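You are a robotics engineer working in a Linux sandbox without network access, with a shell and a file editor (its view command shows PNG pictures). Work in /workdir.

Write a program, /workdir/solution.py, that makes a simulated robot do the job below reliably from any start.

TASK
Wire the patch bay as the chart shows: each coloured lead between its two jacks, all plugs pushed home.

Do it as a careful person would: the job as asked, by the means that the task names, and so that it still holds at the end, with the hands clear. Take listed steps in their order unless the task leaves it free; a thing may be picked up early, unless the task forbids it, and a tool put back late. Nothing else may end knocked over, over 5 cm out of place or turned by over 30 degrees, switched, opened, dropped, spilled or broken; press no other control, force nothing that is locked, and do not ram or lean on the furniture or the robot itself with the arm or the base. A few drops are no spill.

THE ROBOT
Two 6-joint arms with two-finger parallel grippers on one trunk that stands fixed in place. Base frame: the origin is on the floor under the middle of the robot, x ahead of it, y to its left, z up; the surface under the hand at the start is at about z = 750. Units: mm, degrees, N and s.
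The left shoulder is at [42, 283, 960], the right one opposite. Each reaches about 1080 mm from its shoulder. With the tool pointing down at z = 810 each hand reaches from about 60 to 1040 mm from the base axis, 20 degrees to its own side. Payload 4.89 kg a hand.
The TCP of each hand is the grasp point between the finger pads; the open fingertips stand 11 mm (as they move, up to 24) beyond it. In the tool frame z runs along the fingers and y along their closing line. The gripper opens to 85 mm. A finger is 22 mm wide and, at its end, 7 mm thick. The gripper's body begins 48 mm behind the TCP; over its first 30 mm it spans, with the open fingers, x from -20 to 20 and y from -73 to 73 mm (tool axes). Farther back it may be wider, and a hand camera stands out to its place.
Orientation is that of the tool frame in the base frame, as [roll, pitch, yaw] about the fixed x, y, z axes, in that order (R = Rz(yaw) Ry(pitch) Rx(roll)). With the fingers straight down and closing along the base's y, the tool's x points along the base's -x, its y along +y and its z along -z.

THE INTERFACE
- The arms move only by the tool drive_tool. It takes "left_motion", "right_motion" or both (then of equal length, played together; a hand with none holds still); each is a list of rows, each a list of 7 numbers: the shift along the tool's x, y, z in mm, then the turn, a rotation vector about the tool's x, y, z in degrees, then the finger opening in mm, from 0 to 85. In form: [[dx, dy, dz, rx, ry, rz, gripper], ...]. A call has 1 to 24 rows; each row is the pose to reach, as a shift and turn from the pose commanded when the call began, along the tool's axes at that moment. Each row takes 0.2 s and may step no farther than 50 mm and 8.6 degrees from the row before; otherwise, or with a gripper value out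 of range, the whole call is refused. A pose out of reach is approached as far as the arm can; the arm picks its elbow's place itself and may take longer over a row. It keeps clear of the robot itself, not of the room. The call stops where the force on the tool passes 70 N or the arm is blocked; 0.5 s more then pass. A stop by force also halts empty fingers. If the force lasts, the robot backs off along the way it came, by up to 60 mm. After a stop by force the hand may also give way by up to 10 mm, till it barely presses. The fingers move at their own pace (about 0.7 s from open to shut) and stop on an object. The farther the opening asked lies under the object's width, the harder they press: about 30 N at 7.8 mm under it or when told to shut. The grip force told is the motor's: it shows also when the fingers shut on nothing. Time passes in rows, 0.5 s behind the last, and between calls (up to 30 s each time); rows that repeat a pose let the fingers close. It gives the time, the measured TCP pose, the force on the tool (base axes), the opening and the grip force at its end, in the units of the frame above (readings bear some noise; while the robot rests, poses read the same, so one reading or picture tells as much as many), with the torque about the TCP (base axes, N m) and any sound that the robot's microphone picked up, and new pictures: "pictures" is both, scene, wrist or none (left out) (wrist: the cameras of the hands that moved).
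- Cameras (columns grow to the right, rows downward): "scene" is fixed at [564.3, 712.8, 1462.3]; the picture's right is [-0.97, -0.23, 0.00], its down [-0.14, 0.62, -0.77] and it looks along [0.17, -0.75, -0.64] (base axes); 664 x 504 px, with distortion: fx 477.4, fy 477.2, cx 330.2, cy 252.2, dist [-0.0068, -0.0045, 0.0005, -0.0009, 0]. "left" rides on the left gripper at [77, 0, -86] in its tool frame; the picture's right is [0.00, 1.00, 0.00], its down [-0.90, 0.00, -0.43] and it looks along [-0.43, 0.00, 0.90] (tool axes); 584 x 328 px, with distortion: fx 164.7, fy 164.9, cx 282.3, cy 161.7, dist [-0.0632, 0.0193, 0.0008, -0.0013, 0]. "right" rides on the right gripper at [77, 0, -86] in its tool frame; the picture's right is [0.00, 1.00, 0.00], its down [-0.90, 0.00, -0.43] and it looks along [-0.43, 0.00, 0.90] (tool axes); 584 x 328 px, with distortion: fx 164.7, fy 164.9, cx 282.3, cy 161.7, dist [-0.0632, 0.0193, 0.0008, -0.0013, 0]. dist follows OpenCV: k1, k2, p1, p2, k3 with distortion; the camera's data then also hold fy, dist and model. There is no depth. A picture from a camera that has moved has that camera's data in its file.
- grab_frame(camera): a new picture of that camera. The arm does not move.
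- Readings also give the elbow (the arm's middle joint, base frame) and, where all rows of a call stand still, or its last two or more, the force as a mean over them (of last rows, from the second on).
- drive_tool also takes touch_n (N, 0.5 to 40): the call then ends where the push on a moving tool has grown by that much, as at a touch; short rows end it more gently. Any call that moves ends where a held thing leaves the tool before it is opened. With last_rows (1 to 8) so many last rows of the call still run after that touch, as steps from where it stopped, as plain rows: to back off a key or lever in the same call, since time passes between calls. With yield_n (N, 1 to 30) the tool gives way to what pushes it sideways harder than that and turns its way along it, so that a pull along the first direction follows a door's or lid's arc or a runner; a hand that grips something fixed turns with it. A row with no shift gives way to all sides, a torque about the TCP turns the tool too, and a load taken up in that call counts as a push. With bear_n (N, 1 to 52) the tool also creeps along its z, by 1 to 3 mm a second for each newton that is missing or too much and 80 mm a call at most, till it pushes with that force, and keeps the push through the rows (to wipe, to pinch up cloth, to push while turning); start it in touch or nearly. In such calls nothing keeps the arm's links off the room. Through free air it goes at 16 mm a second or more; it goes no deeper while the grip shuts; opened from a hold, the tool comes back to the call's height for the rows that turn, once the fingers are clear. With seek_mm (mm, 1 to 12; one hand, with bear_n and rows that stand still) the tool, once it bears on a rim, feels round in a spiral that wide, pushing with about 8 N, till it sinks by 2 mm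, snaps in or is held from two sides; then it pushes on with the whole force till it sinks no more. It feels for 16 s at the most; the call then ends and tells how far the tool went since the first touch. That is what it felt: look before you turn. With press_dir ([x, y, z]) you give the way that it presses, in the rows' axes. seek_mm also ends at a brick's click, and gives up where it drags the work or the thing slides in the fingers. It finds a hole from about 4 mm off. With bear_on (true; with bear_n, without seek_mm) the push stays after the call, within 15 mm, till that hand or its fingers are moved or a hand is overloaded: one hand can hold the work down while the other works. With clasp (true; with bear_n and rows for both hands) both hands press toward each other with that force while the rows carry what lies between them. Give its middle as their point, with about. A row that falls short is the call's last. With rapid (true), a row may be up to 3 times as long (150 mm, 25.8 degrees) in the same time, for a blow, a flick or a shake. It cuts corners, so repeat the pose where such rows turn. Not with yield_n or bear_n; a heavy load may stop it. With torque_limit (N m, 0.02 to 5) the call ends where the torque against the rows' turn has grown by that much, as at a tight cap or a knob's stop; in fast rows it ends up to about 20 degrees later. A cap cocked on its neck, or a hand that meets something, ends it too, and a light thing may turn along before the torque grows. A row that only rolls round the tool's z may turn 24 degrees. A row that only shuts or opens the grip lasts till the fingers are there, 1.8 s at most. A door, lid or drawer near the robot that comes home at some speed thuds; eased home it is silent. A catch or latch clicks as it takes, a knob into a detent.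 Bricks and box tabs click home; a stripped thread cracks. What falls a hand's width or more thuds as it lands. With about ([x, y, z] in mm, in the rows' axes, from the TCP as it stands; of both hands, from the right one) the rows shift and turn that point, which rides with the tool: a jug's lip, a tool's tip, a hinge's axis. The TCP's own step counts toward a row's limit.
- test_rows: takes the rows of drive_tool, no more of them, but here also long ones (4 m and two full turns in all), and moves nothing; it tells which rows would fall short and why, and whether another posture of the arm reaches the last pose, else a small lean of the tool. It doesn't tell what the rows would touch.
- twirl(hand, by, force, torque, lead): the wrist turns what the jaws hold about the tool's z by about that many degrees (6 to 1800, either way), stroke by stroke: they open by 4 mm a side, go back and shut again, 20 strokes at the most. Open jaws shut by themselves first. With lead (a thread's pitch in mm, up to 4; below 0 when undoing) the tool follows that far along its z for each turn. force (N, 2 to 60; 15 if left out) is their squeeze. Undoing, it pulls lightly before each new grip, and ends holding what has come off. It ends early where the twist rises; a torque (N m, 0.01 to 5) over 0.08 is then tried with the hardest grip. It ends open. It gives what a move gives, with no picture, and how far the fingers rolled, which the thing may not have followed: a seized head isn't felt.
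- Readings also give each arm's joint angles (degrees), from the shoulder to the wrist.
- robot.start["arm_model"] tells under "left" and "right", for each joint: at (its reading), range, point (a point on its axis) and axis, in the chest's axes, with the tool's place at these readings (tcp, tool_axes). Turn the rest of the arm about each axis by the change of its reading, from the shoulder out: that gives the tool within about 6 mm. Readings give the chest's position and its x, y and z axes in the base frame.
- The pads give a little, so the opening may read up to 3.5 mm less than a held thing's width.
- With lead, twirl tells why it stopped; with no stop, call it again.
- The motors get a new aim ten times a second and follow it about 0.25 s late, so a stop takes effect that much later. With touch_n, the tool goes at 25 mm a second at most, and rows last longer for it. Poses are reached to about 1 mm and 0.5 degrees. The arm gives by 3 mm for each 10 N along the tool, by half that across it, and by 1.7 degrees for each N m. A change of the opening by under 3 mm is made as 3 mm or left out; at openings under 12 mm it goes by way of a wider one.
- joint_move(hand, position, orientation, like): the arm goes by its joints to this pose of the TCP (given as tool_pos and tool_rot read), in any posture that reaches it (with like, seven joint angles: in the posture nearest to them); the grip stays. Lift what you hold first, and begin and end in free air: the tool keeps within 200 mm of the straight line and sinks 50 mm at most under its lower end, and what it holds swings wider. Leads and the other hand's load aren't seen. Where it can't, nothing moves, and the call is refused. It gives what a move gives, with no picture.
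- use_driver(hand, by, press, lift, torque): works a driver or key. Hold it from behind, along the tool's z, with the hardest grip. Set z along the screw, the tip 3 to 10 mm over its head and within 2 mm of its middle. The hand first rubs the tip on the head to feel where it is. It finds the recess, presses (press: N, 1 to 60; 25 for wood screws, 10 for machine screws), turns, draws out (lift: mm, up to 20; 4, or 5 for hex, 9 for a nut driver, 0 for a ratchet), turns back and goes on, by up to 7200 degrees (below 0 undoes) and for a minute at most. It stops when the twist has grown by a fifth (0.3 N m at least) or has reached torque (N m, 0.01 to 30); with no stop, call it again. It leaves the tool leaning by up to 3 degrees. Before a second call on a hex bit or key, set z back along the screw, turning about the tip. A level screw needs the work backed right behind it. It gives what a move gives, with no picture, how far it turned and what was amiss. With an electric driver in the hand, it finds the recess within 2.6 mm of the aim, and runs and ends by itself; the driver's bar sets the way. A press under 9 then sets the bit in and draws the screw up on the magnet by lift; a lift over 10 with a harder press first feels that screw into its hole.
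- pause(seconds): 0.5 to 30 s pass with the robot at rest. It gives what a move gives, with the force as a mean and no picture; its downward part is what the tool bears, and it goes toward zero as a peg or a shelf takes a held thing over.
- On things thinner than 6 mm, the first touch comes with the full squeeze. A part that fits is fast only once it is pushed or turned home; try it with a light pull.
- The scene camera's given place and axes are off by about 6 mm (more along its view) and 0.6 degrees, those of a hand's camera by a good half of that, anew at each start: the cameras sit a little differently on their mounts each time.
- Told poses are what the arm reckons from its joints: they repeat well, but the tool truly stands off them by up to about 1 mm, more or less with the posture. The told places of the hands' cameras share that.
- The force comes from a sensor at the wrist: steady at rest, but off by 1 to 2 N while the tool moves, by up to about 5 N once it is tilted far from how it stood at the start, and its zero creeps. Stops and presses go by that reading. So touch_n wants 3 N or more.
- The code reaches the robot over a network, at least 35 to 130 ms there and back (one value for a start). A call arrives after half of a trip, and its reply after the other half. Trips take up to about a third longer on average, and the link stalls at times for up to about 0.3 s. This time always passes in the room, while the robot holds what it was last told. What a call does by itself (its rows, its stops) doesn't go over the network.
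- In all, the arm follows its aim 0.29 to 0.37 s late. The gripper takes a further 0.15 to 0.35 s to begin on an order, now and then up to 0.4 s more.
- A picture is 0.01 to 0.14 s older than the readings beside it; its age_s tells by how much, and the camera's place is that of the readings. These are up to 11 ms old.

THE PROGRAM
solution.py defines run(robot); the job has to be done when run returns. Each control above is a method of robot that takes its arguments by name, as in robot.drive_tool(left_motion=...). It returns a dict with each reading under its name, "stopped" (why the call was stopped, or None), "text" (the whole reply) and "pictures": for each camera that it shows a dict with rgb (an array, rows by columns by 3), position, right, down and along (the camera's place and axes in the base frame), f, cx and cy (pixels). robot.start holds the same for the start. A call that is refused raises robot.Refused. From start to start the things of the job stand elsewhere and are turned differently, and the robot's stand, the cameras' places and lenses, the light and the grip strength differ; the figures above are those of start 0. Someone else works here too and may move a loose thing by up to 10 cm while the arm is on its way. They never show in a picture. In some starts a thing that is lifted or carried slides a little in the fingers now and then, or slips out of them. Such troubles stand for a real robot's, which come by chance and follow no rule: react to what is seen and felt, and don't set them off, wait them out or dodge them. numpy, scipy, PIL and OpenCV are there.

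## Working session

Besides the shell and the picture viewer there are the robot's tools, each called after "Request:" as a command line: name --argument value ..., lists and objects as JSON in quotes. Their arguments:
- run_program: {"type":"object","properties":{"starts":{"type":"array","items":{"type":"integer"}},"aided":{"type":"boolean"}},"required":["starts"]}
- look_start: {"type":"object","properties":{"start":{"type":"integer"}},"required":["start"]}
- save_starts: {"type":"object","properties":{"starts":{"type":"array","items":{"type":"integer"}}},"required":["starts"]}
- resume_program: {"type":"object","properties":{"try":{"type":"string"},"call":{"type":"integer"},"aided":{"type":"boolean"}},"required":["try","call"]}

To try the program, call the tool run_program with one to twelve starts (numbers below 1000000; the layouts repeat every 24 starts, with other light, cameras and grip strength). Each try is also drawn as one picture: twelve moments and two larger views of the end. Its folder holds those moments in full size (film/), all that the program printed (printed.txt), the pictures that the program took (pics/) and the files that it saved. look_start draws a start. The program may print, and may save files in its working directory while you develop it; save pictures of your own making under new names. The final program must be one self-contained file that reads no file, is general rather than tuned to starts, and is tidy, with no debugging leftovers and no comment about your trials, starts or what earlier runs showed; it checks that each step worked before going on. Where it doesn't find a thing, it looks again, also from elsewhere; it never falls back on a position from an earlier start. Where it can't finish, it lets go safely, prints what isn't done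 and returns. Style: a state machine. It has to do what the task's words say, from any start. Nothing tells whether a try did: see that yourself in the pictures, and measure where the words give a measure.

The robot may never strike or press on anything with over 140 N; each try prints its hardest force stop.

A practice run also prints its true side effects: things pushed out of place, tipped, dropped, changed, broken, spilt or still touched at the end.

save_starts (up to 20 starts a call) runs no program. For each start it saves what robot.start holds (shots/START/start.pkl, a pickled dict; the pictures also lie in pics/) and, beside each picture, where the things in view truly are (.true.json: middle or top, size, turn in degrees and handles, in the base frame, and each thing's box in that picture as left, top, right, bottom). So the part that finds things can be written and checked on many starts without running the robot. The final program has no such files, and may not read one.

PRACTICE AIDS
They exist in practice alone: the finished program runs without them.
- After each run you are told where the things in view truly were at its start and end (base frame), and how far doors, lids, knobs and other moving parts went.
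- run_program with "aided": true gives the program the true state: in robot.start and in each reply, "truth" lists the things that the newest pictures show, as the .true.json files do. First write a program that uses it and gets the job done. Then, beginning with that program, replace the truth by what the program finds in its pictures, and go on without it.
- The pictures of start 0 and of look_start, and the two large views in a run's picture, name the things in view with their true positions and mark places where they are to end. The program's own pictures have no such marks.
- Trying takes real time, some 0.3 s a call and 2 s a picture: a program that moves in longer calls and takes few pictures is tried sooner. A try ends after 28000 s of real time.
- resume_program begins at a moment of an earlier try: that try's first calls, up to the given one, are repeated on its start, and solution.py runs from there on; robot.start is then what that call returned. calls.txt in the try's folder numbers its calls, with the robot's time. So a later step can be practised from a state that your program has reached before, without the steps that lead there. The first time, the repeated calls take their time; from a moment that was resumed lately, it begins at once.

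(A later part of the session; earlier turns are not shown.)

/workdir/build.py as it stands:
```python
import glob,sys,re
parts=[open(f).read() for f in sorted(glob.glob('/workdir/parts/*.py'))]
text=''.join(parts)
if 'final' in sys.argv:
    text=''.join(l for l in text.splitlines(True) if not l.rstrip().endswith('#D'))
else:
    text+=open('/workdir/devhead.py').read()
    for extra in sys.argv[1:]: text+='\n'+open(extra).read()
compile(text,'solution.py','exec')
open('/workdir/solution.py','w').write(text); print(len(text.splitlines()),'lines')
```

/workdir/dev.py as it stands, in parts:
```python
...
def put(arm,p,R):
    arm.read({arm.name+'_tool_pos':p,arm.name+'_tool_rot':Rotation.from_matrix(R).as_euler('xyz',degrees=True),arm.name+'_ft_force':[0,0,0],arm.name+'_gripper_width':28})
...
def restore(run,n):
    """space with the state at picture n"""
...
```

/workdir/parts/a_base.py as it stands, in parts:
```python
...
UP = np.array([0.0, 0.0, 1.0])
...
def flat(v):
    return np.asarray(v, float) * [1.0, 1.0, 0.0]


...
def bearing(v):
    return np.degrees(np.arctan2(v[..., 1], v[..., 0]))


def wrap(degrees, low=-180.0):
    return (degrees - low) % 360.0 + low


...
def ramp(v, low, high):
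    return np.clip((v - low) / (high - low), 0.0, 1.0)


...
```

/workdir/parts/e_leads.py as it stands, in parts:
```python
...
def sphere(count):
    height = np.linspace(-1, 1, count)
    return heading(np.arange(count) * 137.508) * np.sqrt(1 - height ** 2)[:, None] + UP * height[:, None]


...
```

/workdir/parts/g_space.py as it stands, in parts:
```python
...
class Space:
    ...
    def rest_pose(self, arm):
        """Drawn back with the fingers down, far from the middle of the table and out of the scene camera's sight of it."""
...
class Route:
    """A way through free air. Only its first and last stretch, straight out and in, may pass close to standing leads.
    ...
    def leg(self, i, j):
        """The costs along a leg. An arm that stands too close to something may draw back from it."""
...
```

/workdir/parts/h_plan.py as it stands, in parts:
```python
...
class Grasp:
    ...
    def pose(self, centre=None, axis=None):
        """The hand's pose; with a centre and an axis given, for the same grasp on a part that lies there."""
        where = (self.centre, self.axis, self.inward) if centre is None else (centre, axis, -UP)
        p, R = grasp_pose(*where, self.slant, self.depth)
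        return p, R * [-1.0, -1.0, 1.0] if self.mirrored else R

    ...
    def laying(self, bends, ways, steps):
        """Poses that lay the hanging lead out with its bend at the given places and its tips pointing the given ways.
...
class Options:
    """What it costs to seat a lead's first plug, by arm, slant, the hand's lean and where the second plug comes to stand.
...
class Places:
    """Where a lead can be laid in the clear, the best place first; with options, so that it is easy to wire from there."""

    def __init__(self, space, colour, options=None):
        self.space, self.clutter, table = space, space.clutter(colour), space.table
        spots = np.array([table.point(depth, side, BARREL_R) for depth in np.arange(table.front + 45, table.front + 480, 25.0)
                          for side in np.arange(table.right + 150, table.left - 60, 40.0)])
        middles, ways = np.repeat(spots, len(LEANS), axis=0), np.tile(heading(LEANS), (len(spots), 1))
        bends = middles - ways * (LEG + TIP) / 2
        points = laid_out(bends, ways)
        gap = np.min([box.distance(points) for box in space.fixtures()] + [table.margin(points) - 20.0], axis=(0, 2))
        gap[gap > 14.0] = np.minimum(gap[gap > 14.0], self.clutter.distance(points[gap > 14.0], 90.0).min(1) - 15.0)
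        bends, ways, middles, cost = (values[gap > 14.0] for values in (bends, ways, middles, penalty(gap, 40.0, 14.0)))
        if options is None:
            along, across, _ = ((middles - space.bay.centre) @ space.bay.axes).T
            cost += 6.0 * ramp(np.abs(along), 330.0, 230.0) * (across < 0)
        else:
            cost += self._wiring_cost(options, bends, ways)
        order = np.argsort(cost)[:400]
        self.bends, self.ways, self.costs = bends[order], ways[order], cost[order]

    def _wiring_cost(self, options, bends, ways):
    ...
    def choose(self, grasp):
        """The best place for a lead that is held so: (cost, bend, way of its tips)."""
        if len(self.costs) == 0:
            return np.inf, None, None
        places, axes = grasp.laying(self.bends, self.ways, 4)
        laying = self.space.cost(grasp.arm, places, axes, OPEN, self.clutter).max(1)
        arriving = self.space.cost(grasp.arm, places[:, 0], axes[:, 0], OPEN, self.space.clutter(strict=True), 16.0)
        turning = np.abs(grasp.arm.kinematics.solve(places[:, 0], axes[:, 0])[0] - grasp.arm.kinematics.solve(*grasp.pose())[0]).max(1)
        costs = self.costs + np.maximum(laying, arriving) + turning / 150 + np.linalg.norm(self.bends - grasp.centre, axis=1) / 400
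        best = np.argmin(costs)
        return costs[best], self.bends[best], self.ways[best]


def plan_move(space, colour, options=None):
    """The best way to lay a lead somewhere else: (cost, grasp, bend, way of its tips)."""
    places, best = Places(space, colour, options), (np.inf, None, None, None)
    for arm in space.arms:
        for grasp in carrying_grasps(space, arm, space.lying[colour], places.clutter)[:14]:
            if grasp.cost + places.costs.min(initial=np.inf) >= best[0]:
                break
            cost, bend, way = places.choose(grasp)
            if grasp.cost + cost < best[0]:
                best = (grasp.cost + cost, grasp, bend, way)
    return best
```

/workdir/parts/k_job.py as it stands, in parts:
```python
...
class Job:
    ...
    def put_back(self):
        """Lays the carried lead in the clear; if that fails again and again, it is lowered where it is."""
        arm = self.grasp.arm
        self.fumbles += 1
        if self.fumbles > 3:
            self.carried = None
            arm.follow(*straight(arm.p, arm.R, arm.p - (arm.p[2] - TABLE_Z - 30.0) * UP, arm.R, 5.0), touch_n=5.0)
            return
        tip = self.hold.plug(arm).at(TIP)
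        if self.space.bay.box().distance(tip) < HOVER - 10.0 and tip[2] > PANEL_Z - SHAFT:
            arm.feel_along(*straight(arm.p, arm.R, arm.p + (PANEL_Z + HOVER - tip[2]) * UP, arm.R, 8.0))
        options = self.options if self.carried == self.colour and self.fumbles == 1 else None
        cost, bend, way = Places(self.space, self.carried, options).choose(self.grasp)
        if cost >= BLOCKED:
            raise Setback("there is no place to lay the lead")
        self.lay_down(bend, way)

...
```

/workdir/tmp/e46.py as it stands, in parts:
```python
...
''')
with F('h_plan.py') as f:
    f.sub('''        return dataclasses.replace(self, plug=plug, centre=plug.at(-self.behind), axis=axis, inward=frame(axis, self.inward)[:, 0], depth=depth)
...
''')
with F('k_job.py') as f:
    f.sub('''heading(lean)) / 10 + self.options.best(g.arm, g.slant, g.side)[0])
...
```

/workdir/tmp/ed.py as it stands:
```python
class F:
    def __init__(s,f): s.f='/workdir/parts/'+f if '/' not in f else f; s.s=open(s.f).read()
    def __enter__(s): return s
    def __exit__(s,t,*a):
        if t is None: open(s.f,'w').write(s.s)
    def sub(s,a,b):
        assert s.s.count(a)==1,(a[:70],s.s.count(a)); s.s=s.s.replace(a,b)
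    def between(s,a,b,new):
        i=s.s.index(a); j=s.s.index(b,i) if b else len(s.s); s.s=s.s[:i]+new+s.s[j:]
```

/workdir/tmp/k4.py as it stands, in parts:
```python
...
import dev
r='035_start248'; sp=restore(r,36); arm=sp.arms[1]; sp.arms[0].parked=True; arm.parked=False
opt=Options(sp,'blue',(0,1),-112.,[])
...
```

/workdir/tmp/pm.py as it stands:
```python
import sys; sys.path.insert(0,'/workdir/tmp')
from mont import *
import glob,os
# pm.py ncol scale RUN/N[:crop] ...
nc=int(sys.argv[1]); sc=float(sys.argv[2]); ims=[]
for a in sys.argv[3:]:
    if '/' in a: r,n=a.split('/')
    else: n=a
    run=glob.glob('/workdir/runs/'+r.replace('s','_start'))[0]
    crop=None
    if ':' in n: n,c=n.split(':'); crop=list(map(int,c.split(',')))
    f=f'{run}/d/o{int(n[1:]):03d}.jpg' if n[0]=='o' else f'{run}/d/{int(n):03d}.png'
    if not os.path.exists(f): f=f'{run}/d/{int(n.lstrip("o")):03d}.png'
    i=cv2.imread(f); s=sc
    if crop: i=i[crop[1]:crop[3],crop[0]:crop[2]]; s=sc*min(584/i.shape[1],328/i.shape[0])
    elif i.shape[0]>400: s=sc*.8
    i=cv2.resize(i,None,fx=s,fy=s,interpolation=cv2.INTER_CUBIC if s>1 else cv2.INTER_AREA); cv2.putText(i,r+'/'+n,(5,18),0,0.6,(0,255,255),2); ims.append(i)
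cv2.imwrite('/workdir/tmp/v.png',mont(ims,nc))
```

```bash
cd /workdir && cat parts/f_arm.py parts/j_work.py
```

```text
# ----------------------------------------------------------------------- arms

WIDE, OPEN, NARROW, SHUT = 85.0, 28.0, 20.0, 0.0
TUG_N = 4.0


def straight(p0, R0, p1, R1, step=20.0, turn_step=6.0):
    """Poses along a straight line, without the first."""
    turn = spin_of(R0.T @ R1)
    n = int(max(1, np.ceil(np.linalg.norm(p1 - p0) / step), np.ceil(np.linalg.norm(turn) / turn_step)))
    t = np.arange(1, n + 1)[:, None] / n
    return p0 + (p1 - p0) * t, R0 @ spin(turn * t)


def joined(poses, step):
    """Poses along straight lines from each given one to the next, without the first."""
    return map(np.concatenate, zip(*(straight(*a, *b, step, 5.0) for a, b in itertools.pairwise(poses))))


class Arm:
    """One arm: its latest readings, its moves and its camera."""

    def __init__(self, robot, name):
        self.robot, self.name = robot, name
        self.kinematics = Kinematics(robot.start, name)
        self.camera = Camera(name, robot.start["pictures"][name])
        self.sounds, self.idle = [], collections.deque([np.zeros(7)], 60)
        self.read(robot.start)
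        self.opening = min(WIDE, self.width)
        self.parked, self.tether = False, None
        self.stand_by()

    def read(self, reply):
        self.p = np.array(reply[self.name + "_tool_pos"], float)
        self.R = Rotation.from_euler("xyz", reply[self.name + "_tool_rot"], degrees=True).as_matrix()
        self.force = np.array(reply[self.name + "_ft_force"], float)
        self.width = float(reply[self.name + "_gripper_width"])
        self.sounds += [line for line in reply.get("text", "").splitlines() if line.startswith("heard")]
        self.q, _, joints = self.kinematics.solve(self.p, self.R)
        self.links = arm_links(self.kinematics.base, joints, self.p, self.R)
        self.reply = reply  #D

    def stand_by(self):
        """Notes the room that the arm takes up here, where it waits whenever the other one works."""
        hand = [self.p, self.p - 80 * self.R[:, 2], self.p + self.R @ CAMERA_AT]
        self.waiting = cKDTree(np.concatenate([link_balls(self.links)[0], hand]))

    @property
    def span(self):
        """The opening of the hand's shape to reckon with."""
        return next(width for width in (14.0, NARROW, OPEN, WIDE) if width > min(self.width, WIDE) - 3.0)

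    @property
    def pull(self):
        """The force on the tool, less what the sensor reads in free air at this tilt."""
        tilts, forces = np.hsplit(np.array(self.idle), [4])
        offsets = np.linalg.solve(tilts.T @ tilts + 0.1 * np.eye(4), tilts.T @ forces)
        return self.force - np.r_[self.R[:, 2] + UP, 1.0] @ offsets

    def tare(self):
        """Notes what the force sensor reads in free air."""
        note("    tare", self.name, self.pull.round(1), len(self.idle)) if np.linalg.norm(self.pull) > 1.8 else None  #D
        if np.linalg.norm(self.pull) < 1.5 * TUG_N:
            self.idle.append(np.r_[self.R[:, 2] + UP, 1.0, self.force])

    def heard(self, sound):
        return any(sound in line for line in self.sounds)

    def forget(self, sound):
        """Tells how often a sound was heard since it was last forgotten."""
        count = sum(sound in line for line in self.sounds)
        self.sounds = [line for line in self.sounds if sound not in line]
        return count

    def drive(self, rows, **options):
        """Plays the rows; gives the reason if the arm was stopped."""
        try:
            reply = self.robot.drive_tool(**{self.name + "_motion": rows}, pictures="none", **options)
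        except self.robot.Refused as refusal:
            raise Setback(f"a move was refused: {refusal}") from refusal
        self.parked = False
        before = len(self.sounds)  #D
        self.read(reply)
        if len(self.sounds) > before: note("    sound", self.sounds[before:])  #D
        return reply["stopped"]

    def row(self, shift, turn):
        """A row for a shift and a turn given in base axes."""
        return [*map(float, self.R.T @ shift), *map(float, self.R.T @ turn), float(self.opening)]

    def follow(self, places, axes, **options):
        """Goes through the poses; gives the reason if the arm was stopped."""
        poses = list(zip(places, axes))
        while poses:
            poses = list(zip(*straight(self.p, self.R, *poses[0], 45.0, 8.0))) + poses[1:]
            batch, poses = poses[:24], poses[24:]
            stopped = self.drive([self.row(p - self.p, spin_of(R @ self.R.T)) for p, R in batch], **options)
            if stopped:
                return stopped
            if np.linalg.norm(self.p - batch[-1][0]) > 20:
                return "the arm fell short"
        return None

    def move(self, places, axes, **options):
        stopped = self.follow(places, axes, **options)
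        if stopped:
            raise Setback(stopped)

    def line(self, p, R=None, step=15.0, **options):
        self.move(*straight(self.p, self.R, p, self.R if R is None else R, step), **options)

    def creep(self, places, axes, limit):
        """Goes slowly through the poses, and gives up where something resists with the given force."""
        poses = list(zip(places, axes))
        for _ in range(3):
            before = self.force  #D
            stopped = self.follow(*zip(*poses), touch_n=limit)
            if not stopped:
                return
            note("    creep stop", stopped[:90], (self.force - before).round(1), self.p.round())  #D
            if "force" not in stopped:
                break
            nearest = np.argmin([np.linalg.norm(p - self.p) + 2 * np.linalg.norm(spin_of(R @ self.R.T)) for p, R in poses])
            poses = poses[nearest:]
        raise Setback(stopped)

    def feel_along(self, places, axes, undo=False):
        """Goes slowly through the poses. If a cord holds the hand back, it retraces its way: till that is slack, or all of it."""
        places, axes, reached = np.r_[[self.p], places], np.r_[[self.R], axes], 0
        for limit in TUG_N * np.array([1.0, 1.0, 1.35, 1.7, 1.7]):
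            stopped = self.follow(places[reached:], axes[reached:], touch_n=limit)
            if not stopped:
                return
            if "force" not in stopped:
                raise Setback(stopped)
            gaps = np.linalg.norm(places - self.p, axis=1) + 2 * np.linalg.norm(spin_of(axes @ self.R.T), axis=1)
            pull, last = self.pull, np.argmin(gaps)
            reached = max(last - 4, 0)
            self.move(places[reached:last + 1][::-1], axes[reached:last + 1][::-1])
            note("    tug", stopped[:20], pull.round(1), self.pull.round(1), self.p.round(), last)  #D
            if max(np.linalg.norm(pull - self.pull), 0.5 * np.linalg.norm(pull)) > 0.5 * TUG_N:
                break
        if undo:
            self.follow(places[reached::-1], axes[reached::-1], touch_n=TUG_N)
        self.slacken()
        raise Snag("a cord holds the hand back")

    def slacken(self):
        """Gives way to whatever pulls at the hand."""
        for _ in range(12):
            if np.linalg.norm(self.pull) > TUG_N:
                note("    slacken", self.pull.round(1))  #D
                self.line(self.p + 5.0 * unit(self.pull))

    def settle(self, p, R):
        """Takes out what is left between the measured pose and the wanted one."""
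        for _ in range(2):
            if np.linalg.norm(self.p - p) < 0.5 and np.linalg.norm(spin_of(self.R.T @ R)) < 0.5:
                return
            self.line(p, R)

    def wait(self, seconds):
        self.read(self.robot.pause(seconds=seconds))

    def grip(self, opening):
        if opening != self.opening:
            self.opening = opening
            self.drive([self.row(np.zeros(3), np.zeros(3))] * 3)


# ---------------------------------------------------------- moving and looking

class Work:
    """The moves and the looks that the job's steps are made of."""

    def __init__(self, robot):
        self.robot = robot
        pictures = robot.start["pictures"]
        self.arms = [Arm(robot, name) for name in ("left", "right")]
        self.scene = Camera("scene", pictures["scene"])
        views = [View(self.scene, pictures["scene"])] + [View(arm.camera, pictures[arm.name], arm.width) for arm in self.arms]
        self.space = Space(self.arms, Table(views), views[0].told_place)
        self.chart_guess = 0.0, None

    def travel(self, arm, p, R, load=None):
        """A hand that has been among the cords feels its way until it is out of their reach."""
        route = Route(self.space, arm, p, R, load)
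        places, axes = route.poses(0.55 if load or route.daring or arm.tether is not None else 1.0)
        if route.daring:
            arm.tether = arm.p
            arm.feel_along(places, axes)
            places, axes, arm.tether = places[:0], axes[:0], None
        elif arm.tether is not None:
            near = np.sum(np.maximum.accumulate(np.linalg.norm(places - arm.tether, axis=1)) < CORD_LENGTH + 70.0)
            arm.feel_along(places[:near], axes[:near])
            places, axes, arm.tether = places[near:], axes[near:], None
        arm.move(places, axes)
        if load is None:
            arm.tare()

    def go(self, arm, p, R, load=None):
        """Takes one arm through free air, with the other out of its way."""
        for other in self.arms:
            if other is not arm:
                self.park(other)
        self.travel(arm, p, R, load)

    def park(self, arm):
        if not arm.parked:
            self.travel(arm, *self.space.rest_pose(arm))
            arm.grip(OPEN)
            arm.stand_by()
            arm.parked = True

    def overview(self):
        """A view from the scene camera with both arms drawn back."""
        for arm in sorted(self.arms, key=lambda arm: arm.p[2]):
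            self.park(arm)
        return self.look()

    def look(self, arm=None):
        """A new view from a hand's camera, or from the scene camera."""
        camera = arm.camera if arm else self.scene
        reply = self.robot.grab_frame(camera=camera.name)
        view = self.space.mark(View(camera, reply["pictures"][camera.name], arm.width if arm else None), arm)
        dump(view, reply, arm, self.space)  #D
        return view

    def look_at(self, points, outlook, taken=(), arms=None):
        """A view of the points unlike those taken, by the same arm as they, or else by the arm that is best placed."""
        arms = arms or [arm for arm in self.arms if not taken or arm.camera is taken[0].camera]
        plans = [(*self.space.viewpoint(arm, points, outlook, taken), arm) for arm in arms]
        cost, p, R, arm = min(plans, key=lambda plan: plan[0] + 1.5 * plan[3].parked)
        note("   look_at", arm.name, [round(plan[0], 1) for plan in plans], p.round())  #D
        if cost >= BLOCKED:
            raise Setback("there is no place to look from")
        self.go(arm, p, R)
        arm.grip(OPEN)
        return self.look(arm)

    def sweep(self):
        """Views of the whole table: from the scene camera, then from the hands, one stretch after the other."""
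        table = self.space.table
        yield self.overview()
        yield self.look()
        for side in np.linspace(table.left - 170, table.right + 170, 5):
            for depth in (table.front + 130, table.front + 400):
                patch = plane_grid(table.point(depth, side), table.axes, (110, 140), 70.0).reshape(-1, 3)
                with contextlib.suppress(Setback):
                    yield self.look_at(patch, Outlook((300.0, 380.0, 460.0), (40.0, 55.0, 70.0)))

    def face_chart(self):
        """Views from the front of what has looked most like the chart."""
        views = []
        while len(views) < 3 and (chart := self.chart_guess[1]):
            outlook = Outlook((240.0, 290.0, 350.0, 420.0), (25.0, 38.0, 50.0), 25.0, 22.0, flat(chart.axes[:, 2]))
            views.append(self.look_at(np.array([chart.spot(*jack) for jack in JACKS]), outlook, views))
            yield views[-1]

    def find_fixtures(self, view):
        """Takes the chart and the bay from a wide view; tells whether the bay is new or has been moved."""
        space, table = self.space, self.space.table
        middle, square = (table.left + table.right) / 2, bearing(table.axes[:, 0]) - 90.0
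        chart, strength = search_chart(view, table.point(table.front + 400, middle), 360, square + np.arange(-44.0, 45.0, 2.0))
        note("   fixtures: chart", chart.foot.round(), round(chart.yaw, 1), round(strength, 3))  #D
        self.chart_guess = max(self.chart_guess, (strength, chart), key=lambda guess: guess[0])
        if strength > 0.5:
            space.chart = chart
        bay, strength = search_bay([view], table.point(table.front + 280, middle), 320, square + np.arange(-44.0, 45.0), space.seated)
        before = search_bay([view], space.bay.centre, 4.0, [space.bay.yaw], space.seated)[1] if space.bay else 0.0
        note("   fixtures: bay", bay.centre.round(), round(bay.yaw, 1), round(strength, 3), round(before, 3))  #D
        moved = strength > max(0.025, 1.08 * before) and (space.bay is None or np.abs(bay.jacks() - space.bay.jacks()).max() > 6.0)
        if moved:
            space.bay = bay
        space.mark(view, next((arm for arm in self.arms if arm.camera is view.camera), None))
        return moved

    def view_bay(self, count, arms=None):
        views = []
        for _ in range(count):
            views.append(self.look_at(self.space.bay.jacks(), Outlook((170.0, 210.0, 260.0, 320.0), (52.0, 66.0, 80.0)), views, arms))
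        return views

    def locate_bay(self, views, shifts=(0.0,)):
        """Finds the bay near its place in a hand's views, and which of the shifts of the camera along its view fits best."""
        space, camera, matches = self.space, views[0].camera, []
        yaws = space.bay.yaw + np.arange(-4.0, 4.1, 0.5)
        for mount in camera.mount + np.outer(shifts, np.eye(6)[2]):
            camera.mount = mount
            matches.append((*search_bay(views, space.bay.centre, 56.0, yaws, space.seated, 1.0, 4.0), mount))
        bay, strength, camera.mount = max(matches, key=lambda match: match[1])
        note("   locate", (bay.centre - space.bay.centre).round(1), round(bay.yaw - space.bay.yaw, 1), camera.mount[2].round(1), round(strength, 3))  #D
        if strength < 0.03:
            raise Setback("the bay is not where it seemed to be")
        space.bay = bay

    def calibrate(self, arm):
        """Learns from views of the jacks how this arm's camera sits."""
        space, views = self.space, self.view_bay(5, [arm])
        arm.camera.mount = np.zeros(6)
        self.locate_bay(views, (0.0, -6.0, 6.0, -12.0, 12.0))
        for least in (16, 30, 45):
            sightings = [sighting for view in views for sighting in sight_jacks(view, space.bay, 7.0, space.seated)]
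            if len(sightings) < least:
                raise Setback("too few jacks show")
            space.bay = fit_bay(sightings, space.bay, arm.camera)
            note("   calibrate", arm.name, len(sightings), space.bay.centre.round(1), round(space.bay.yaw, 2), arm.camera.mount.round(2))  #D

    def align_scene(self, view):
        """Corrects the scene camera's place by where its view shows the bay."""
        bay = self.space.bay
        seen, strength = search_bay([view], bay.centre, 24.0, [bay.yaw], self.space.seated, 1.0)
        if strength > 0.02:
            self.scene.mount[:3] += view.told_axes.T @ (bay.centre - seen.centre)
        note("   align", (bay.centre - seen.centre).round(1), round(strength, 3))  #D

    def track_bay(self, views):
        """Follows the bay, which is not fixed, by the jacks that the views show."""
        space = self.space
        sightings = [s for view in views for s in sight_jacks(view, space.bay, 6.0, space.taken())]
        if len(sightings) > 1:
            bay = fit_bay(sightings, space.bay)
            note("   bay", len(sightings), (bay.centre - space.bay.centre).round(1), round(bay.yaw - space.bay.yaw, 2))  #D
            space.bay = bay

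    def sense_standing(self, views, sure):
        """Follows the leads on the bay. A loose plug that no longer shows at its place is doubted, unless it is sure."""
        space, close = self.space, len(views) > 2
        for colour, plug in space.loose.items():
            if plug.score and colour not in sure:
                seen = refine_plug(views, colour, plug) if close else plug
                if close and seen.score > 0.5 and angle_between(seen.axis, plug.axis) < 25.0:
                    plug = seen
                missing = absence(views, colour, plug, 3.0 if close else 8.0)
                if close or missing > 0.15: note("   standing", colour, round(seen.score, 2), (seen.centre - space.loose[colour].centre).round(1), "absence", round(missing, 2), against(plug, views[-1], colour))  #D
                space.loose[colour] = Plug(plug.centre, plug.axis, plug.score * (missing < 0.2))
        for colour in set(space.seated.values()) if close else ():
            space.sags[colour] = space.sags.get(colour, Sag()).refit(views, colour, arch(*space.ends(colour)))

    def sense_fallen(self, colour):
        """Looks for the plugs of a lead that has fallen on the bay; gives the views taken."""
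        space, views = self.space, self.view_bay(4)
        spots = plane_grid(space.bay.centre, space.bay.axes, BAY_HALF + 30.0, 4.5).reshape(-1, 1, 3)
        spots = spots + UP * np.arange(-20.0, 60.0, 4.5)[:, None]
        plugs = find_plugs(views, colour, spots[space.bay.box().distance(spots) > 4.0], False)
        plugs = [plug for plug in plugs if plug.score > 0.55 and space.bay.sunk(plug.at(TIP)) < 6.0]
        space.lying.pop(colour, None)
        if plugs:
            space.lying[colour] = Lead(NO_BEADS, plugs[:2])
        show(views, space)  #D
        return views

    def judge_seated(self):
        """How clearly each seated plug shows at its full depth, from 0 to 1."""
        space, scores = self.space, {}
        shifts = np.mgrid[-3:3.1:1.5, -3:3.1:1.5, -1.5:3.1:1.5].reshape(3, -1).T
        for _, jacks in itertools.groupby(sorted(space.seated, key=lambda jack: jack[1]), key=lambda jack: jack[1] // 3):
            plugs, views = {jack: seated_plug(space.bay, jack) for jack in jacks}, []
            for _ in range(4):
                views.append(self.look_at(np.array([plug.centre for plug in plugs.values()]),
                                          Outlook((140.0, 170.0, 210.0, 260.0), (36.0, 46.0, 56.0), 55.0, 27.0), views))
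            for jack, plug in plugs.items():
                axes = np.tile(plug.axis, (len(shifts), 1))
                fits = [plug_scores([view], space.seated[jack], plug.centre + shifts, axes) for view in views]
                scores[jack] = np.sort(fits, axis=0)[1:].mean(0).max()
        note("   judged", {jack: round(score, 2) for jack, score in scores.items()})  #D
        return scores

    def sense_leads(self, views, colours, centre=None):
        """Updates the leads that lie on the table: all over it, or closely and with their plugs round a centre."""
        space, table = self.space, self.space.table
        close = centre is not None
        step = 1.5 if close else 3.0
        floor = (plane_grid(flat(centre) + UP * LYING_Z, table.axes, (240, 240), step) if close else
                 plane_grid(table.point(table.front + 290, (table.left + table.right) / 2, BARREL_R), table.axes,
                            (350, (table.left - table.right) / 2), step))
        outside = (table.margin(floor) < -15) | (floor @ table.axes[:, 0] > table.front + 630) | (space.bay.box().distance(floor) < 1)
        floor[outside] = np.nan
        for colour in sorted(colours, key=lambda c: c == "white"):
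            cord = trace_lead(views, colour, table, floor, step)
            if colour == "white":
                for plug in (plug for other, lead in space.lying.items() if other != colour for plug in lead.plugs):
                    cord = cord[plug.distance(cord[:, :3]) > 6.0]
            plugs = lying_plugs(views, colour, cord) if close else []
            known = space.lying.pop(colour, None)
            if known:
                shown = np.sum([view.sample(known.beads[:, :3], view.layer(colour, True))[:, 1] > 0.9 for view in views], axis=0)
                within = np.abs((known.beads[:, :3] - centre) @ table.axes).max(1) < 236 if close else True
                unseen = known.beads[~(within & (shown > 0))]
                if len(unseen) and len(cord):
                    gaps = cKDTree(cord[:, :2]).query(unseen[:, :2])[0]
                    if gaps.min() < 60:
                        unseen = unseen[gaps > 12]
                    elif len(cord) > 0.6 * len(unseen) and (plugs or not close):
                        unseen = NO_BEADS
                    else:
                        cord, plugs = NO_BEADS, []
                cord = np.concatenate([cord, unseen])
            if len(cord) > 5:
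                space.lying[colour] = Lead(cord, plugs)
        show(views, space)  #D
```

```bash
cd /workdir/tmp && cat > e60.py <<'EOF'
from ed import F
with F('h_plan.py') as f:
    f.sub('''    """Where a lead can be laid in the clear, the best place first; with options, so that it is easy to wire from there."""

    def __init__(self, space, colour, options=None):''','''    """Where a lead can be laid in the clear, the best place first: near its origin or, with options, where it is easy to wire from."""

    def __init__(self, space, colour, origin, options=None):''')
    f.sub('''            cost += 6.0 * ramp(np.abs(along), 330.0, 230.0) * (across < 0)
''','''            cost += 6.0 * ramp(np.abs(along), 330.0, 230.0) * (across < 0) + np.linalg.norm(flat(middles - origin), axis=1) / 200
''')
    f.sub('''        costs = self.costs + np.maximum(laying, arriving) + turning / 150 + np.linalg.norm(self.bends - grasp.centre, axis=1) / 400
''','''        costs = (self.costs + np.maximum(laying, arriving) + turning / 150 + 12.0 * ramp(turning, 170.0, 250.0)
                 + np.linalg.norm(self.bends - grasp.centre, axis=1) / 400)
''')
    f.sub('''Places(space, colour, options), (np.inf''','''Places(space, colour, space.lying[colour].middle, options), (np.inf''')
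with F('k_job.py') as f:
    f.sub('''Places(self.space, self.carried, options).choose''','''Places(self.space, self.carried, arm.p, options).choose''')
EOF
python3 e60.py && cd .. && python3 build.py tmp/x_abort.py && cat > tmp/k6.py <<'EOF'
from dev import *
import dev, time
dev.note=lambda *a:None
r='035_start248'; sp=restore(r,36); arm=sp.arms[1]; sp.arms[0].parked=True; arm.parked=False
opt=Options(sp,'blue',(0,1),-112.,[])
for c in sp.lying:
  for o in ((opt,None) if c=='blue' else (None,)):
    t=time.time()
    cost,g,bend,way=plan_move(sp,c,o)
    print(c,round(cost,1),g and (g.arm.name,g.slant,g.centre.round(),round(g.side),bend.round(),round(bearing(way))),round(time.time()-t,1))
    if g:
        a=g.arm; keep=(a.p,a.R); lead=sp.lying.pop(c)
        p,R=g.pose(); put(a,p+30*UP,R); a.width=13.9
        places,axes=g.laying(bend,way,20)
        try: rt=Route(sp,a,places[0],axes[0],g.load); print('   route',rt.path,rt.daring,rt.nodes[0].round(),rt.nodes[1].round())
        except Setback as e: print('   ',e)
        print('   put back',Places(sp,c,a.p).choose(g))
        put(a,*keep); sp.lying[c]=lead
EOF
./py tmp/k6.py; grep -n "yellow" runs/035_start248/log.txt | head -30
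```

```text
3026 lines
blue 15.3 ('right', 42, array([ 946., -520.,  757.]), -90, array([605., 101., 757.]), -30) 0.5
   route [0, 6, 2, 23, 12, 1] False [ -10.   60.   75.  180.  108. -163.] [  25.   53.   48.  134.  128. -136.]
   put back (23.444811576691514, array([ 662.44733303, -200.18714005,  757.        ]), array([0.25881905, 0.96592583, 0.        ]))
blue 28.8 ('right', 42, array([ 946., -520.,  757.]), -90, array([ 662., -203.,  757.]), 90) 0.4
    no free way was found
   put back (23.444811576691514, array([ 662.44733303, -200.18714005,  757.        ]), array([0.25881905, 0.96592583, 0.        ]))
yellow inf None 0.4
green 5.0 ('left', 72, array([907., 319., 757.]), -90, array([764., 385., 757.]), -105) 0.6
   route [0, 2, 12, 1] False [ -3.  52.  71. 141.  87. -11.] [ 19.  22.  90. 130.  91.   3.]
   put back (1.4302463275792432, array([763.53787114, 385.0934787 , 757.        ]), array([-0.25881905, -0.96592583,  0.        ]))
purple 1.4 ('right', 70, array([ 782., -336.,  757.]), 90, array([ 711., -520.,  757.]), 75) 0.5
   route [0, 2, 1] False [-4. 54. 57. 91. 91. -2.] [ 13.  45.  43.  78. 108. -60.]
   put back (1.4066478830993618, array([ 711.32895852, -520.35988512,  757.        ]), array([0.25881905, 0.96592583, 0.        ]))
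orange 4.5 ('left', 70, array([955., 409., 757.]), -90, array([960., 412., 757.]), 180) 0.5
   route [0, 3, 11, 1] False [-11.  57.  61. 136.  81. 154.] [-21.  13.  95. 101.  71.  67.]
   put back (1.1989270686581854, array([960.10975581, 411.92712108, 757.        ]), array([-1.,  0.,  0.]))
orange 4.5 ('left', 70, array([955., 409., 757.]), -90, array([960., 412., 757.]), 180) 0.5
   route [0, 3, 11, 1] False [-11.  57.  61. 136.  81. 154.] [-21.  13.  95. 101.  71.  67.]
   put back (1.1989270686581854, array([960.10975581, 411.92712108, 757.        ]), array([-1.,  0.,  0.]))
8:[  10.6 c6 p2] {'red': [(0, 0), (1, 1)], 'blue': [(0, 1), (1, 0)], 'yellow': [(0, 2), (1, 3)], 'green': [(0, 3), (1, 5)], 'white': [(0, 4), (1, 4)], 'purple': [(0, 6), (1, 7)], 'orange': [(0, 7), (1, 6)]}
242:[ 526.9 c209 p49] STATE find_lead yellow
249:[ 538.3 c215 p52] STATE plan_lead yellow
252:[ 538.3 c215 p52] STATE clear_neighbour yellow
260:[ 551.2 c221 p55] STATE recover yellowTraceback (most recent call last):
  File "/workdir/tmp/k6.py", line 6, in <module>
    for c in sp.lying:
             ^^^^^^^^
RuntimeError: dictionary keys changed during iteration
```

```bash
cd /workdir/tmp && cat > e61.py <<'EOF'
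from ed import F
with F('h_plan.py') as f:
    f.sub('''    """Where a lead can be laid in the clear, the best place first: near its origin or, with options, where it is easy to wire from."""

    def __init__(self, space, colour, origin, options=None):''','''    """Places where a lead can be laid in the clear: with options, those it is easiest to wire from; else some from all over."""

    def __init__(self, space, colour, options=None):''')
    f.sub(''' + np.linalg.norm(flat(middles - origin), axis=1) / 200
''',''' + space.chance.uniform(0.0, 2.0, len(cost))
''')
    f.sub('''Places(space, colour, space.lying[colour].middle, options), (np.inf''','''Places(space, colour, options), (np.inf''')
with F('k_job.py') as f:
    f.sub('''Places(self.space, self.carried, arm.p, options).choose''','''Places(self.space, self.carried, options).choose''')
EOF
python3 e61.py && cd .. && python3 build.py tmp/x_abort.py && sed -i 's/for c in sp.lying:/for c in list(sp.lying):/; s/Places(sp,c,a.p)/Places(sp,c)/' tmp/k6.py && ./py tmp/k6.py; sed -n 242,275p runs/035_start248/log.txt | cut -c1-200; python3 tmp/pm.py 2 1.0 035s248/35 o36 o50 o54
```

```text
3026 lines
blue 15.3 ('right', 42, array([ 946., -520.,  757.]), -90, array([605., 101., 757.]), -30) 0.5
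   route [0, 6, 2, 23, 12, 1] False [ -10.   60.   75.  180.  108. -163.] [  25.   53.   48.  134.  128. -136.]
   put back (21.157300264862467, array([712.55986568, -80.18787252, 757.        ]), array([-0.25881905,  0.96592583,  0.        ]))
blue 26.6 ('right', 42, array([ 946., -520.,  757.]), -90, array([ 662., -163.,  757.]), 90) 0.4
    no free way was found
   put back (21.53955590107654, array([713.00606249, -40.362815  , 757.        ]), array([0.25881905, 0.96592583, 0.        ]))
yellow inf None 0.3
green 4.5 ('left', 72, array([907., 319., 757.]), -90, array([860., 292., 757.]), 180) 0.6
   route [0, 4, 11, 1] False [ -3.  52.  71. 141.  87. -11.] [ -11.   -0.  112.  108.   72. -101.]
   put back (0.7068659376578654, array([738.53802374, 385.18082787, 757.        ]), array([-0.25881905, -0.96592583,  0.        ]))
purple 1.2 ('right', 70, array([ 782., -336.,  757.]), 90, array([ 711., -524.,  757.]), 90) 0.5
   route [0, 2, 1] False [-4. 54. 57. 91. 91. -2.] [ 16.  29.  70.  94. 109. -73.]
   put back (1.0107913775022124, array([ 711.32895852, -520.35988512,  757.        ]), array([0.25881905, 0.96592583, 0.        ]))
orange 4.5 ('left', 72, array([955., 409., 757.]), -90, array([714., 385., 757.]), -105) 0.5
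   route [0, 2, 12, 1] False [-10.  58.  59. 133.  82. -26.] [ 20.  17.  98. 132.  92.   5.]
   put back (1.1946293995551187, array([688.691548  , 388.53929771, 757.        ]), array([-0., -1.,  0.]))
white 4.5 ('left', 58, array([949., 256., 757.]), -90, array([1056.,  279.,  757.]), -135) 0.7
   route [0, 4, 12, 1] False [  6.  59.  64. 152. 105.  26.] [ 12.  36.  74. 138.  73. -29.]
   put back (1.1026446966260663, array([663.84491967, 385.26817703, 757.        ]), array([ 0.25881905, -0.96592583,  0.        ]))
[ 526.9 c209 p49] STATE find_lead yellow
[ 526.9 c209 p49]    look_at right [6.4, 4.0] [ 872. -396.  896.]
[ 526.9 c209 p49]     route  right [0, 1] [(1.7, 0.1)]
[ 531.0 c211 p50]    look_at right [3.6] [ 901. -377.  827.]
[ 531.0 c211 p50]     route  right [0, 1] [(1.2, 0.1)]
[ 535.5 c213 p51]    look_at right [6.4] [ 897. -321.  802.]
[ 535.5 c213 p51]     route  right [0, 1] [(0.4, 0.1)]
[ 538.3 c215 p52] STATE plan_lead yellow
[ 538.3 c215 p52]   direct 1000.0 least 0.7 2 plugs None
[ 538.3 c215 p52]   move inf
[ 538.3 c215 p52] STATE clear_neighbour yellow
[ 538.3 c215 p52]    look_at right [1302.3, 3.7] [ 909. -410.  871.]
[ 538.3 c215 p52]     route  right [0, 1] [(0.4, 0.1)]
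[ 541.8 c217 p53]    look_at right [5.3] [ 884. -435.  819.]
[ 541.8 c217 p53]     route  right [0, 1] [(0.6, 0.1)]
[ 544.7 c219 p54]    look_at right [7.3] [ 907. -499.  858.]
[ 544.7 c219 p54]     route  right [0, 11, 1] [(1.8, 0.1), (0.2, 0.1)]
[ 551.2 c221 p55] SETBACK the lead cannot be taken hold of
[ 551.2 c221 p55] STATE recover yellow
[ 551.2 c221 p55] ABORT
[ 551.2 c224 p58] END real 626
```

View /workdir/tmp/v.png

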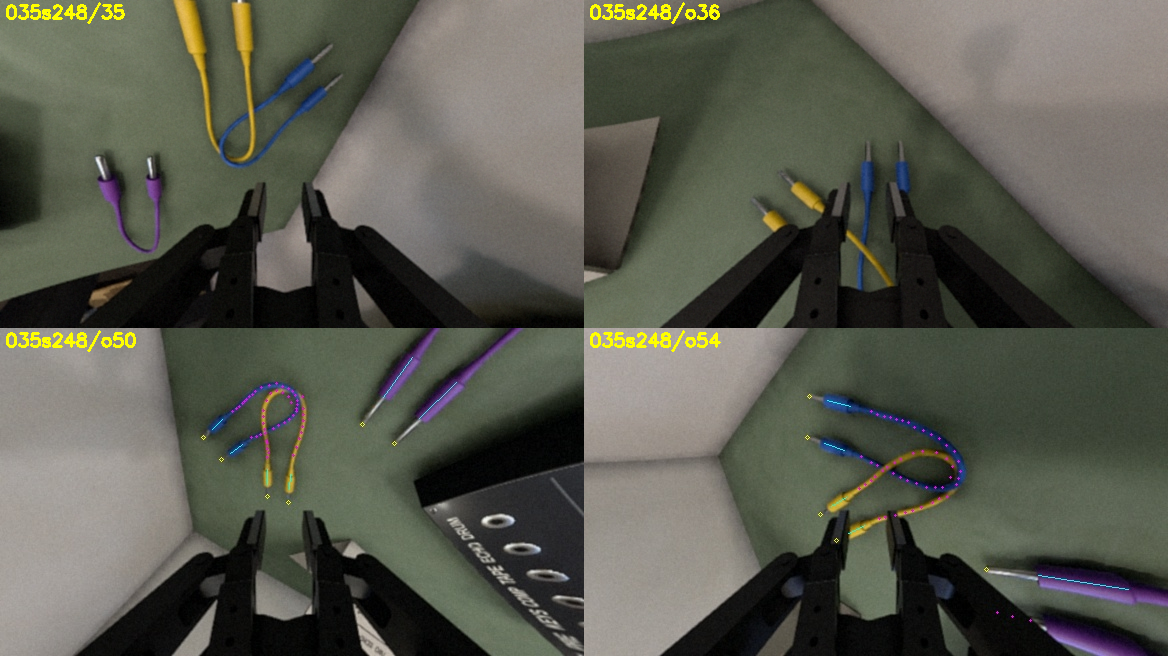

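```bash
cd /workdir/tmp && cat > e62.py <<'EOF'
from ed import F
with F('h_plan.py') as f:
    f.sub(''' + space.chance.uniform(0.0, 2.0, len(cost))
''','''
            order = space.chance.permutation(len(cost))[:1200]
''')
    f.sub('''            cost += self._wiring_cost(options, bends, ways)
        order = np.argsort(cost)[:400]
''','''            cost += self._wiring_cost(options, bends, ways)
            order = np.argsort(cost)[:400]
''')
EOF
python3 e62.py && cd .. && python3 build.py tmp/x_abort.py && ./py tmp/k6.py; cat > tmp/k7.py <<'EOF'
from dev import *
import dev; dev.note=lambda *a:None
for r,n,stop in (('035_start250',152,[882,-258,877]),('035_start251',187,[928,-248,882]),('035_start258',164,[880,-314,884])):
    sp=restore(r,n); arm=sp.arms[1]; arm.width=20.
    T=sp.table.axes
    print(r,'at',arm.p.round(),'z',(arm.R[:,2]@T).round(2),'wall',(arm.p@T[:,1]-sp.table.right).round(),'bay yaw',round(sp.bay.yaw-bearing(T[:,0])),'lean',wrap(bearing(-arm.R[:,2])-sp.bay.yaw).round())
    rt=Route(sp,arm,*sp.rest_pose(arm),None); print(rt.path,[(rt.leg(i,j).sum().round(1)) for i,j in itertools.pairwise(rt.path)])
    for (i,j) in sorted(rt.exits):
        if i==0:
            P,_=arm.kinematics.pose(rt.nodes[j]); print('  ',j,((P-arm.p)@T).round(),rt.leg(0,j).round().astype(int).tolist())
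    # all directions
    best=[]
    for d in sphere(200):
        if d[2]<-0.05: continue
        P=arm.p+d*np.arange(18,200,18.)[:,None]
        c=sp.cost(arm,P,arm.R,20.,rt.lenient,16.); s=sp.cost(arm,P,arm.R,20.,rt.strict,16.)
        k=np.argmin(np.cumsum(c)+s); best.append(((np.cumsum(c)+s)[k].round(1),((P[k]-arm.p)@T).round(),c[:k+1].round().astype(int).tolist(),s[k].round()))
    for b in sorted(best,key=lambda b:b[0])[:4]: print('   best',b)
EOF
./py tmp/k7.py
```

```text
3027 lines
blue 15.3 ('right', 42, array([ 946., -520.,  757.]), -90, array([605., 101., 757.]), -30) 0.5
   route [0, 6, 2, 23, 12, 1] False [ -10.   60.   75.  180.  108. -163.] [  25.   53.   48.  134.  128. -136.]
   put back (10.465009902467987, array([735.57347869,  55.67968973, 757.        ]), array([-0.5      , -0.8660254,  0.       ]))
blue 16.0 ('right', 42, array([ 946., -520.,  757.]), -90, array([736.,  56., 757.]), -120) 0.4
    no free way was found
   put back (10.465009902467987, array([735.57347869,  55.67968973, 757.        ]), array([-0.5      , -0.8660254,  0.       ]))
yellow inf None 0.4
green 4.3 ('left', 72, array([907., 319., 757.]), -90, array([764., 385., 757.]), -105) 1.2
   route [0, 2, 12, 1] False [ -3.  52.  71. 141.  87. -11.] [ 19.  22.  90. 130.  91.   3.]
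   put back (0.6113281562224053, array([763.53787114, 385.0934787 , 757.        ]), array([-0.25881905, -0.96592583,  0.        ]))
purple 1.0 ('right', 70, array([ 782., -336.,  757.]), 90, array([ 711., -520.,  757.]), 75) 1.0
   route [0, 2, 14, 1] False [-4. 54. 57. 91. 91. -2.] [ 13.  45.  43.  78. 108. -60.]
   put back (0.8787922686424208, array([ 711.32895852, -520.35988512,  757.        ]), array([0.25881905, 0.96592583, 0.        ]))
orange 4.3 ('left', 70, array([955., 409., 757.]), -90, array([960., 412., 757.]), 180) 1.2
   route [0, 3, 11, 1] False [-11.  57.  61. 136.  81. 154.] [-21.  13.  95. 101.  71.  67.]
   put back (0.7796481954369816, array([960.10975581, 411.92712108, 757.        ]), array([-1.,  0.,  0.]))
white 4.4 ('left', 58, array([949., 256., 757.]), -90, array([1056.,  279.,  757.]), -135) 1.8
   route [0, 4, 12, 1] False [  6.  59.  64. 152. 105.  26.] [ 12.  36.  74. 138.  73. -29.]
   put back (0.6416673807163749, array([1056.29245049,  279.37384703,  757.        ]), array([-0.70710678, -0.70710678,  0.        ]))
035_start250 at [ 882. -257.  878.] z [ 0.18  0.68 -0.71] wall 446.0 bay yaw -82 lean -23.0
[0, 4, 1] [9.1, 1.7]
   2 [ -0.  70. 190.] [1, 1, 2, 3, 9, 3, 2, 1, 0, 0, 0, 0]
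   3 [ -0. 150. 190.] [1, 3, 24, 54, 36, 8, 2, 1, 0, 0, 0, 0, 0, 0]
   4 [ -0.  70. 260.] [1, 1, 1, 2, 2, 1, 1, 0, 0, 0, 0, 0, 0, 0, 0, 0]
   5 [ -0. 150. 260.] [1, 2, 9, 18, 12, 3, 1, 0, 0, 0, 0, 0, 0, 0, 0, 0, 0]
   6 [ -0. 240. 190.] [1, 16, 45, 56, 40, 23, 7, 3, 1, 1, 0, 0, 0, 0, 0, 0, 0, 0]
   7 [ -0. 240. 260.] [1, 6, 40, 37, 14, 11, 2, 0, 0, 0, 0, 0, 0, 0, 0, 0, 0, 0, 0, 0]
   8 [ -0.  -0. 190.] [1, 2, 2, 2, 2, 2, 2, 2, 2, 1, 1]
   9 [ -0.  -0. 260.] [2, 2, 2, 2, 2, 2, 2, 2, 2, 2, 2, 2, 2, 2, 1]
   best (0.2, array([-181.,   80.,   -3.]), [0, 0, 0, 0, 0, 0, 0, 0, 0, 0, 0], 0.0)
   best (0.4, array([-170.,   49.,   35.]), [0, 0, 0, 0, 0, 0, 0, 0, 0, 0], 0.0)
   best (1.1, array([-116.,   27.,  135.]), [1, 0, 0, 0, 0, 0, 0, 0, 0, 0], 0.0)
   best (1.2, array([-179.,   27.,   81.]), [1, 0, 0, 0, 0, 0, 0, 0, 0, 0, 0], 0.0)
035_start251 at [ 928. -248.  882.] z [ 0.29  0.49 -0.82] wall 399.0 bay yaw -72 lean -49.0
[0, 4, 1] [49.4, 1.7]
   2 [ -0.  70. 190.] [4, 6, 21, 42, 28, 20, 2, 0, 0, 0, 0, 0]
   3 [ -0. 150. 190.] [4, 25, 55, 73, 51, 16, 4, 1, 0, 0, 0, 0, 0, 0]
   4 [ -0.  70. 260.] [4, 5, 15, 13, 7, 3, 1, 0, 0, 0, 0, 0, 0, 0, 0, 0]
   5 [ -0. 240. 190.] [5, 43, 84, 78, 50, 26, 13, 2, 0, 0, 0, 0, 0, 0, 0, 0, 0, 0]
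   6 [ -0. 150. 260.] [4, 20, 58, 50, 13, 3, 1, 0, 0, 0, 0, 0, 0, 0, 0, 0, 0]
   7 [ -0.   0. 190.] [5, 5, 6, 7, 6, 5, 5, 5, 5, 4, 4]
   8 [ -0.   0. 260.] [5, 6, 7, 7, 6, 5, 5, 5, 5, 5, 5, 5, 5, 5, 4]
   best (5.1, array([-186.,   56.,   39.]), [3, 1, 1, 0, 0, 0, 0, 0, 0, 0, 0], 0.0)
   best (8.8, array([-179.,   29.,   81.]), [3, 2, 2, 1, 0, 0, 0, 0, 0, 0, 0], 0.0)
   best (9.1, array([-155.,   62.,  106.]), [3, 1, 2, 1, 1, 1, 0, 0, 0, 0, 0], 0.0)
   best (10.3, array([-116.,   29.,  135.]), [3, 2, 2, 2, 1, 0, 0, 0, 0, 0], 0.0)
035_start258 at [ 880. -314.  884.] z [ 0.29  0.49 -0.82] wall 394.0 bay yaw -78 lean -43.0
[0, 6, 11, 1] [31.4, 1.6, 0.3]
   2 [ -0. 150. 190.] [2, 20, 52, 71, 51, 19, 6, 2, 0, 0, 0, 0, 0, 0]
   3 [ -0.  70. 190.] [2, 3, 7, 32, 25, 10, 2, 0, 0, 0, 0, 0]
   4 [ -0. 240. 190.] [3, 41, 74, 85, 67, 52, 19, 2, 0, 0, 0, 0, 0, 0, 0, 0, 0, 0]
   5 [ -0. 150. 260.] [2, 10, 40, 49, 27, 4, 1, 1, 0, 0, 0, 0, 0, 0, 0, 0, 0]
   6 [ -0.  70. 260.] [2, 3, 5, 12, 5, 2, 1, 0, 0, 0, 0, 0, 0, 0, 0, 0]
   7 [ -0. 240. 260.] [3, 25, 71, 55, 26, 8, 3, 1, 0, 0, 0, 0, 0, 0, 0, 0, 0, 0, 0, 0]
   8 [ -0.  -0. 190.] [2, 3, 3, 4, 4, 3, 3, 3, 2, 2, 2]
   9 [ -0.  -0. 260.] [3, 3, 4, 4, 4, 3, 3, 3, 3, 3, 3, 3, 3, 2, 2]
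   best (1.0, array([-186.,   56.,   39.]), [1, 0, 0, 0, 0, 0, 0, 0, 0, 0, 0], 0.0)
   best (2.2, array([-155.,   61.,  106.]), [1, 0, 1, 0, 0, 0, 0, 0, 0, 0, 0], 0.0)
   best (2.3, array([-162.,   26.,   73.]), [1, 1, 0, 0, 0, 0, 0, 0, 0, 0], 0.0)
   best (2.4, array([-116.,   29.,  135.]), [1, 1, 0, 0, 0, 0, 0, 0, 0, 0], 0.0)
```

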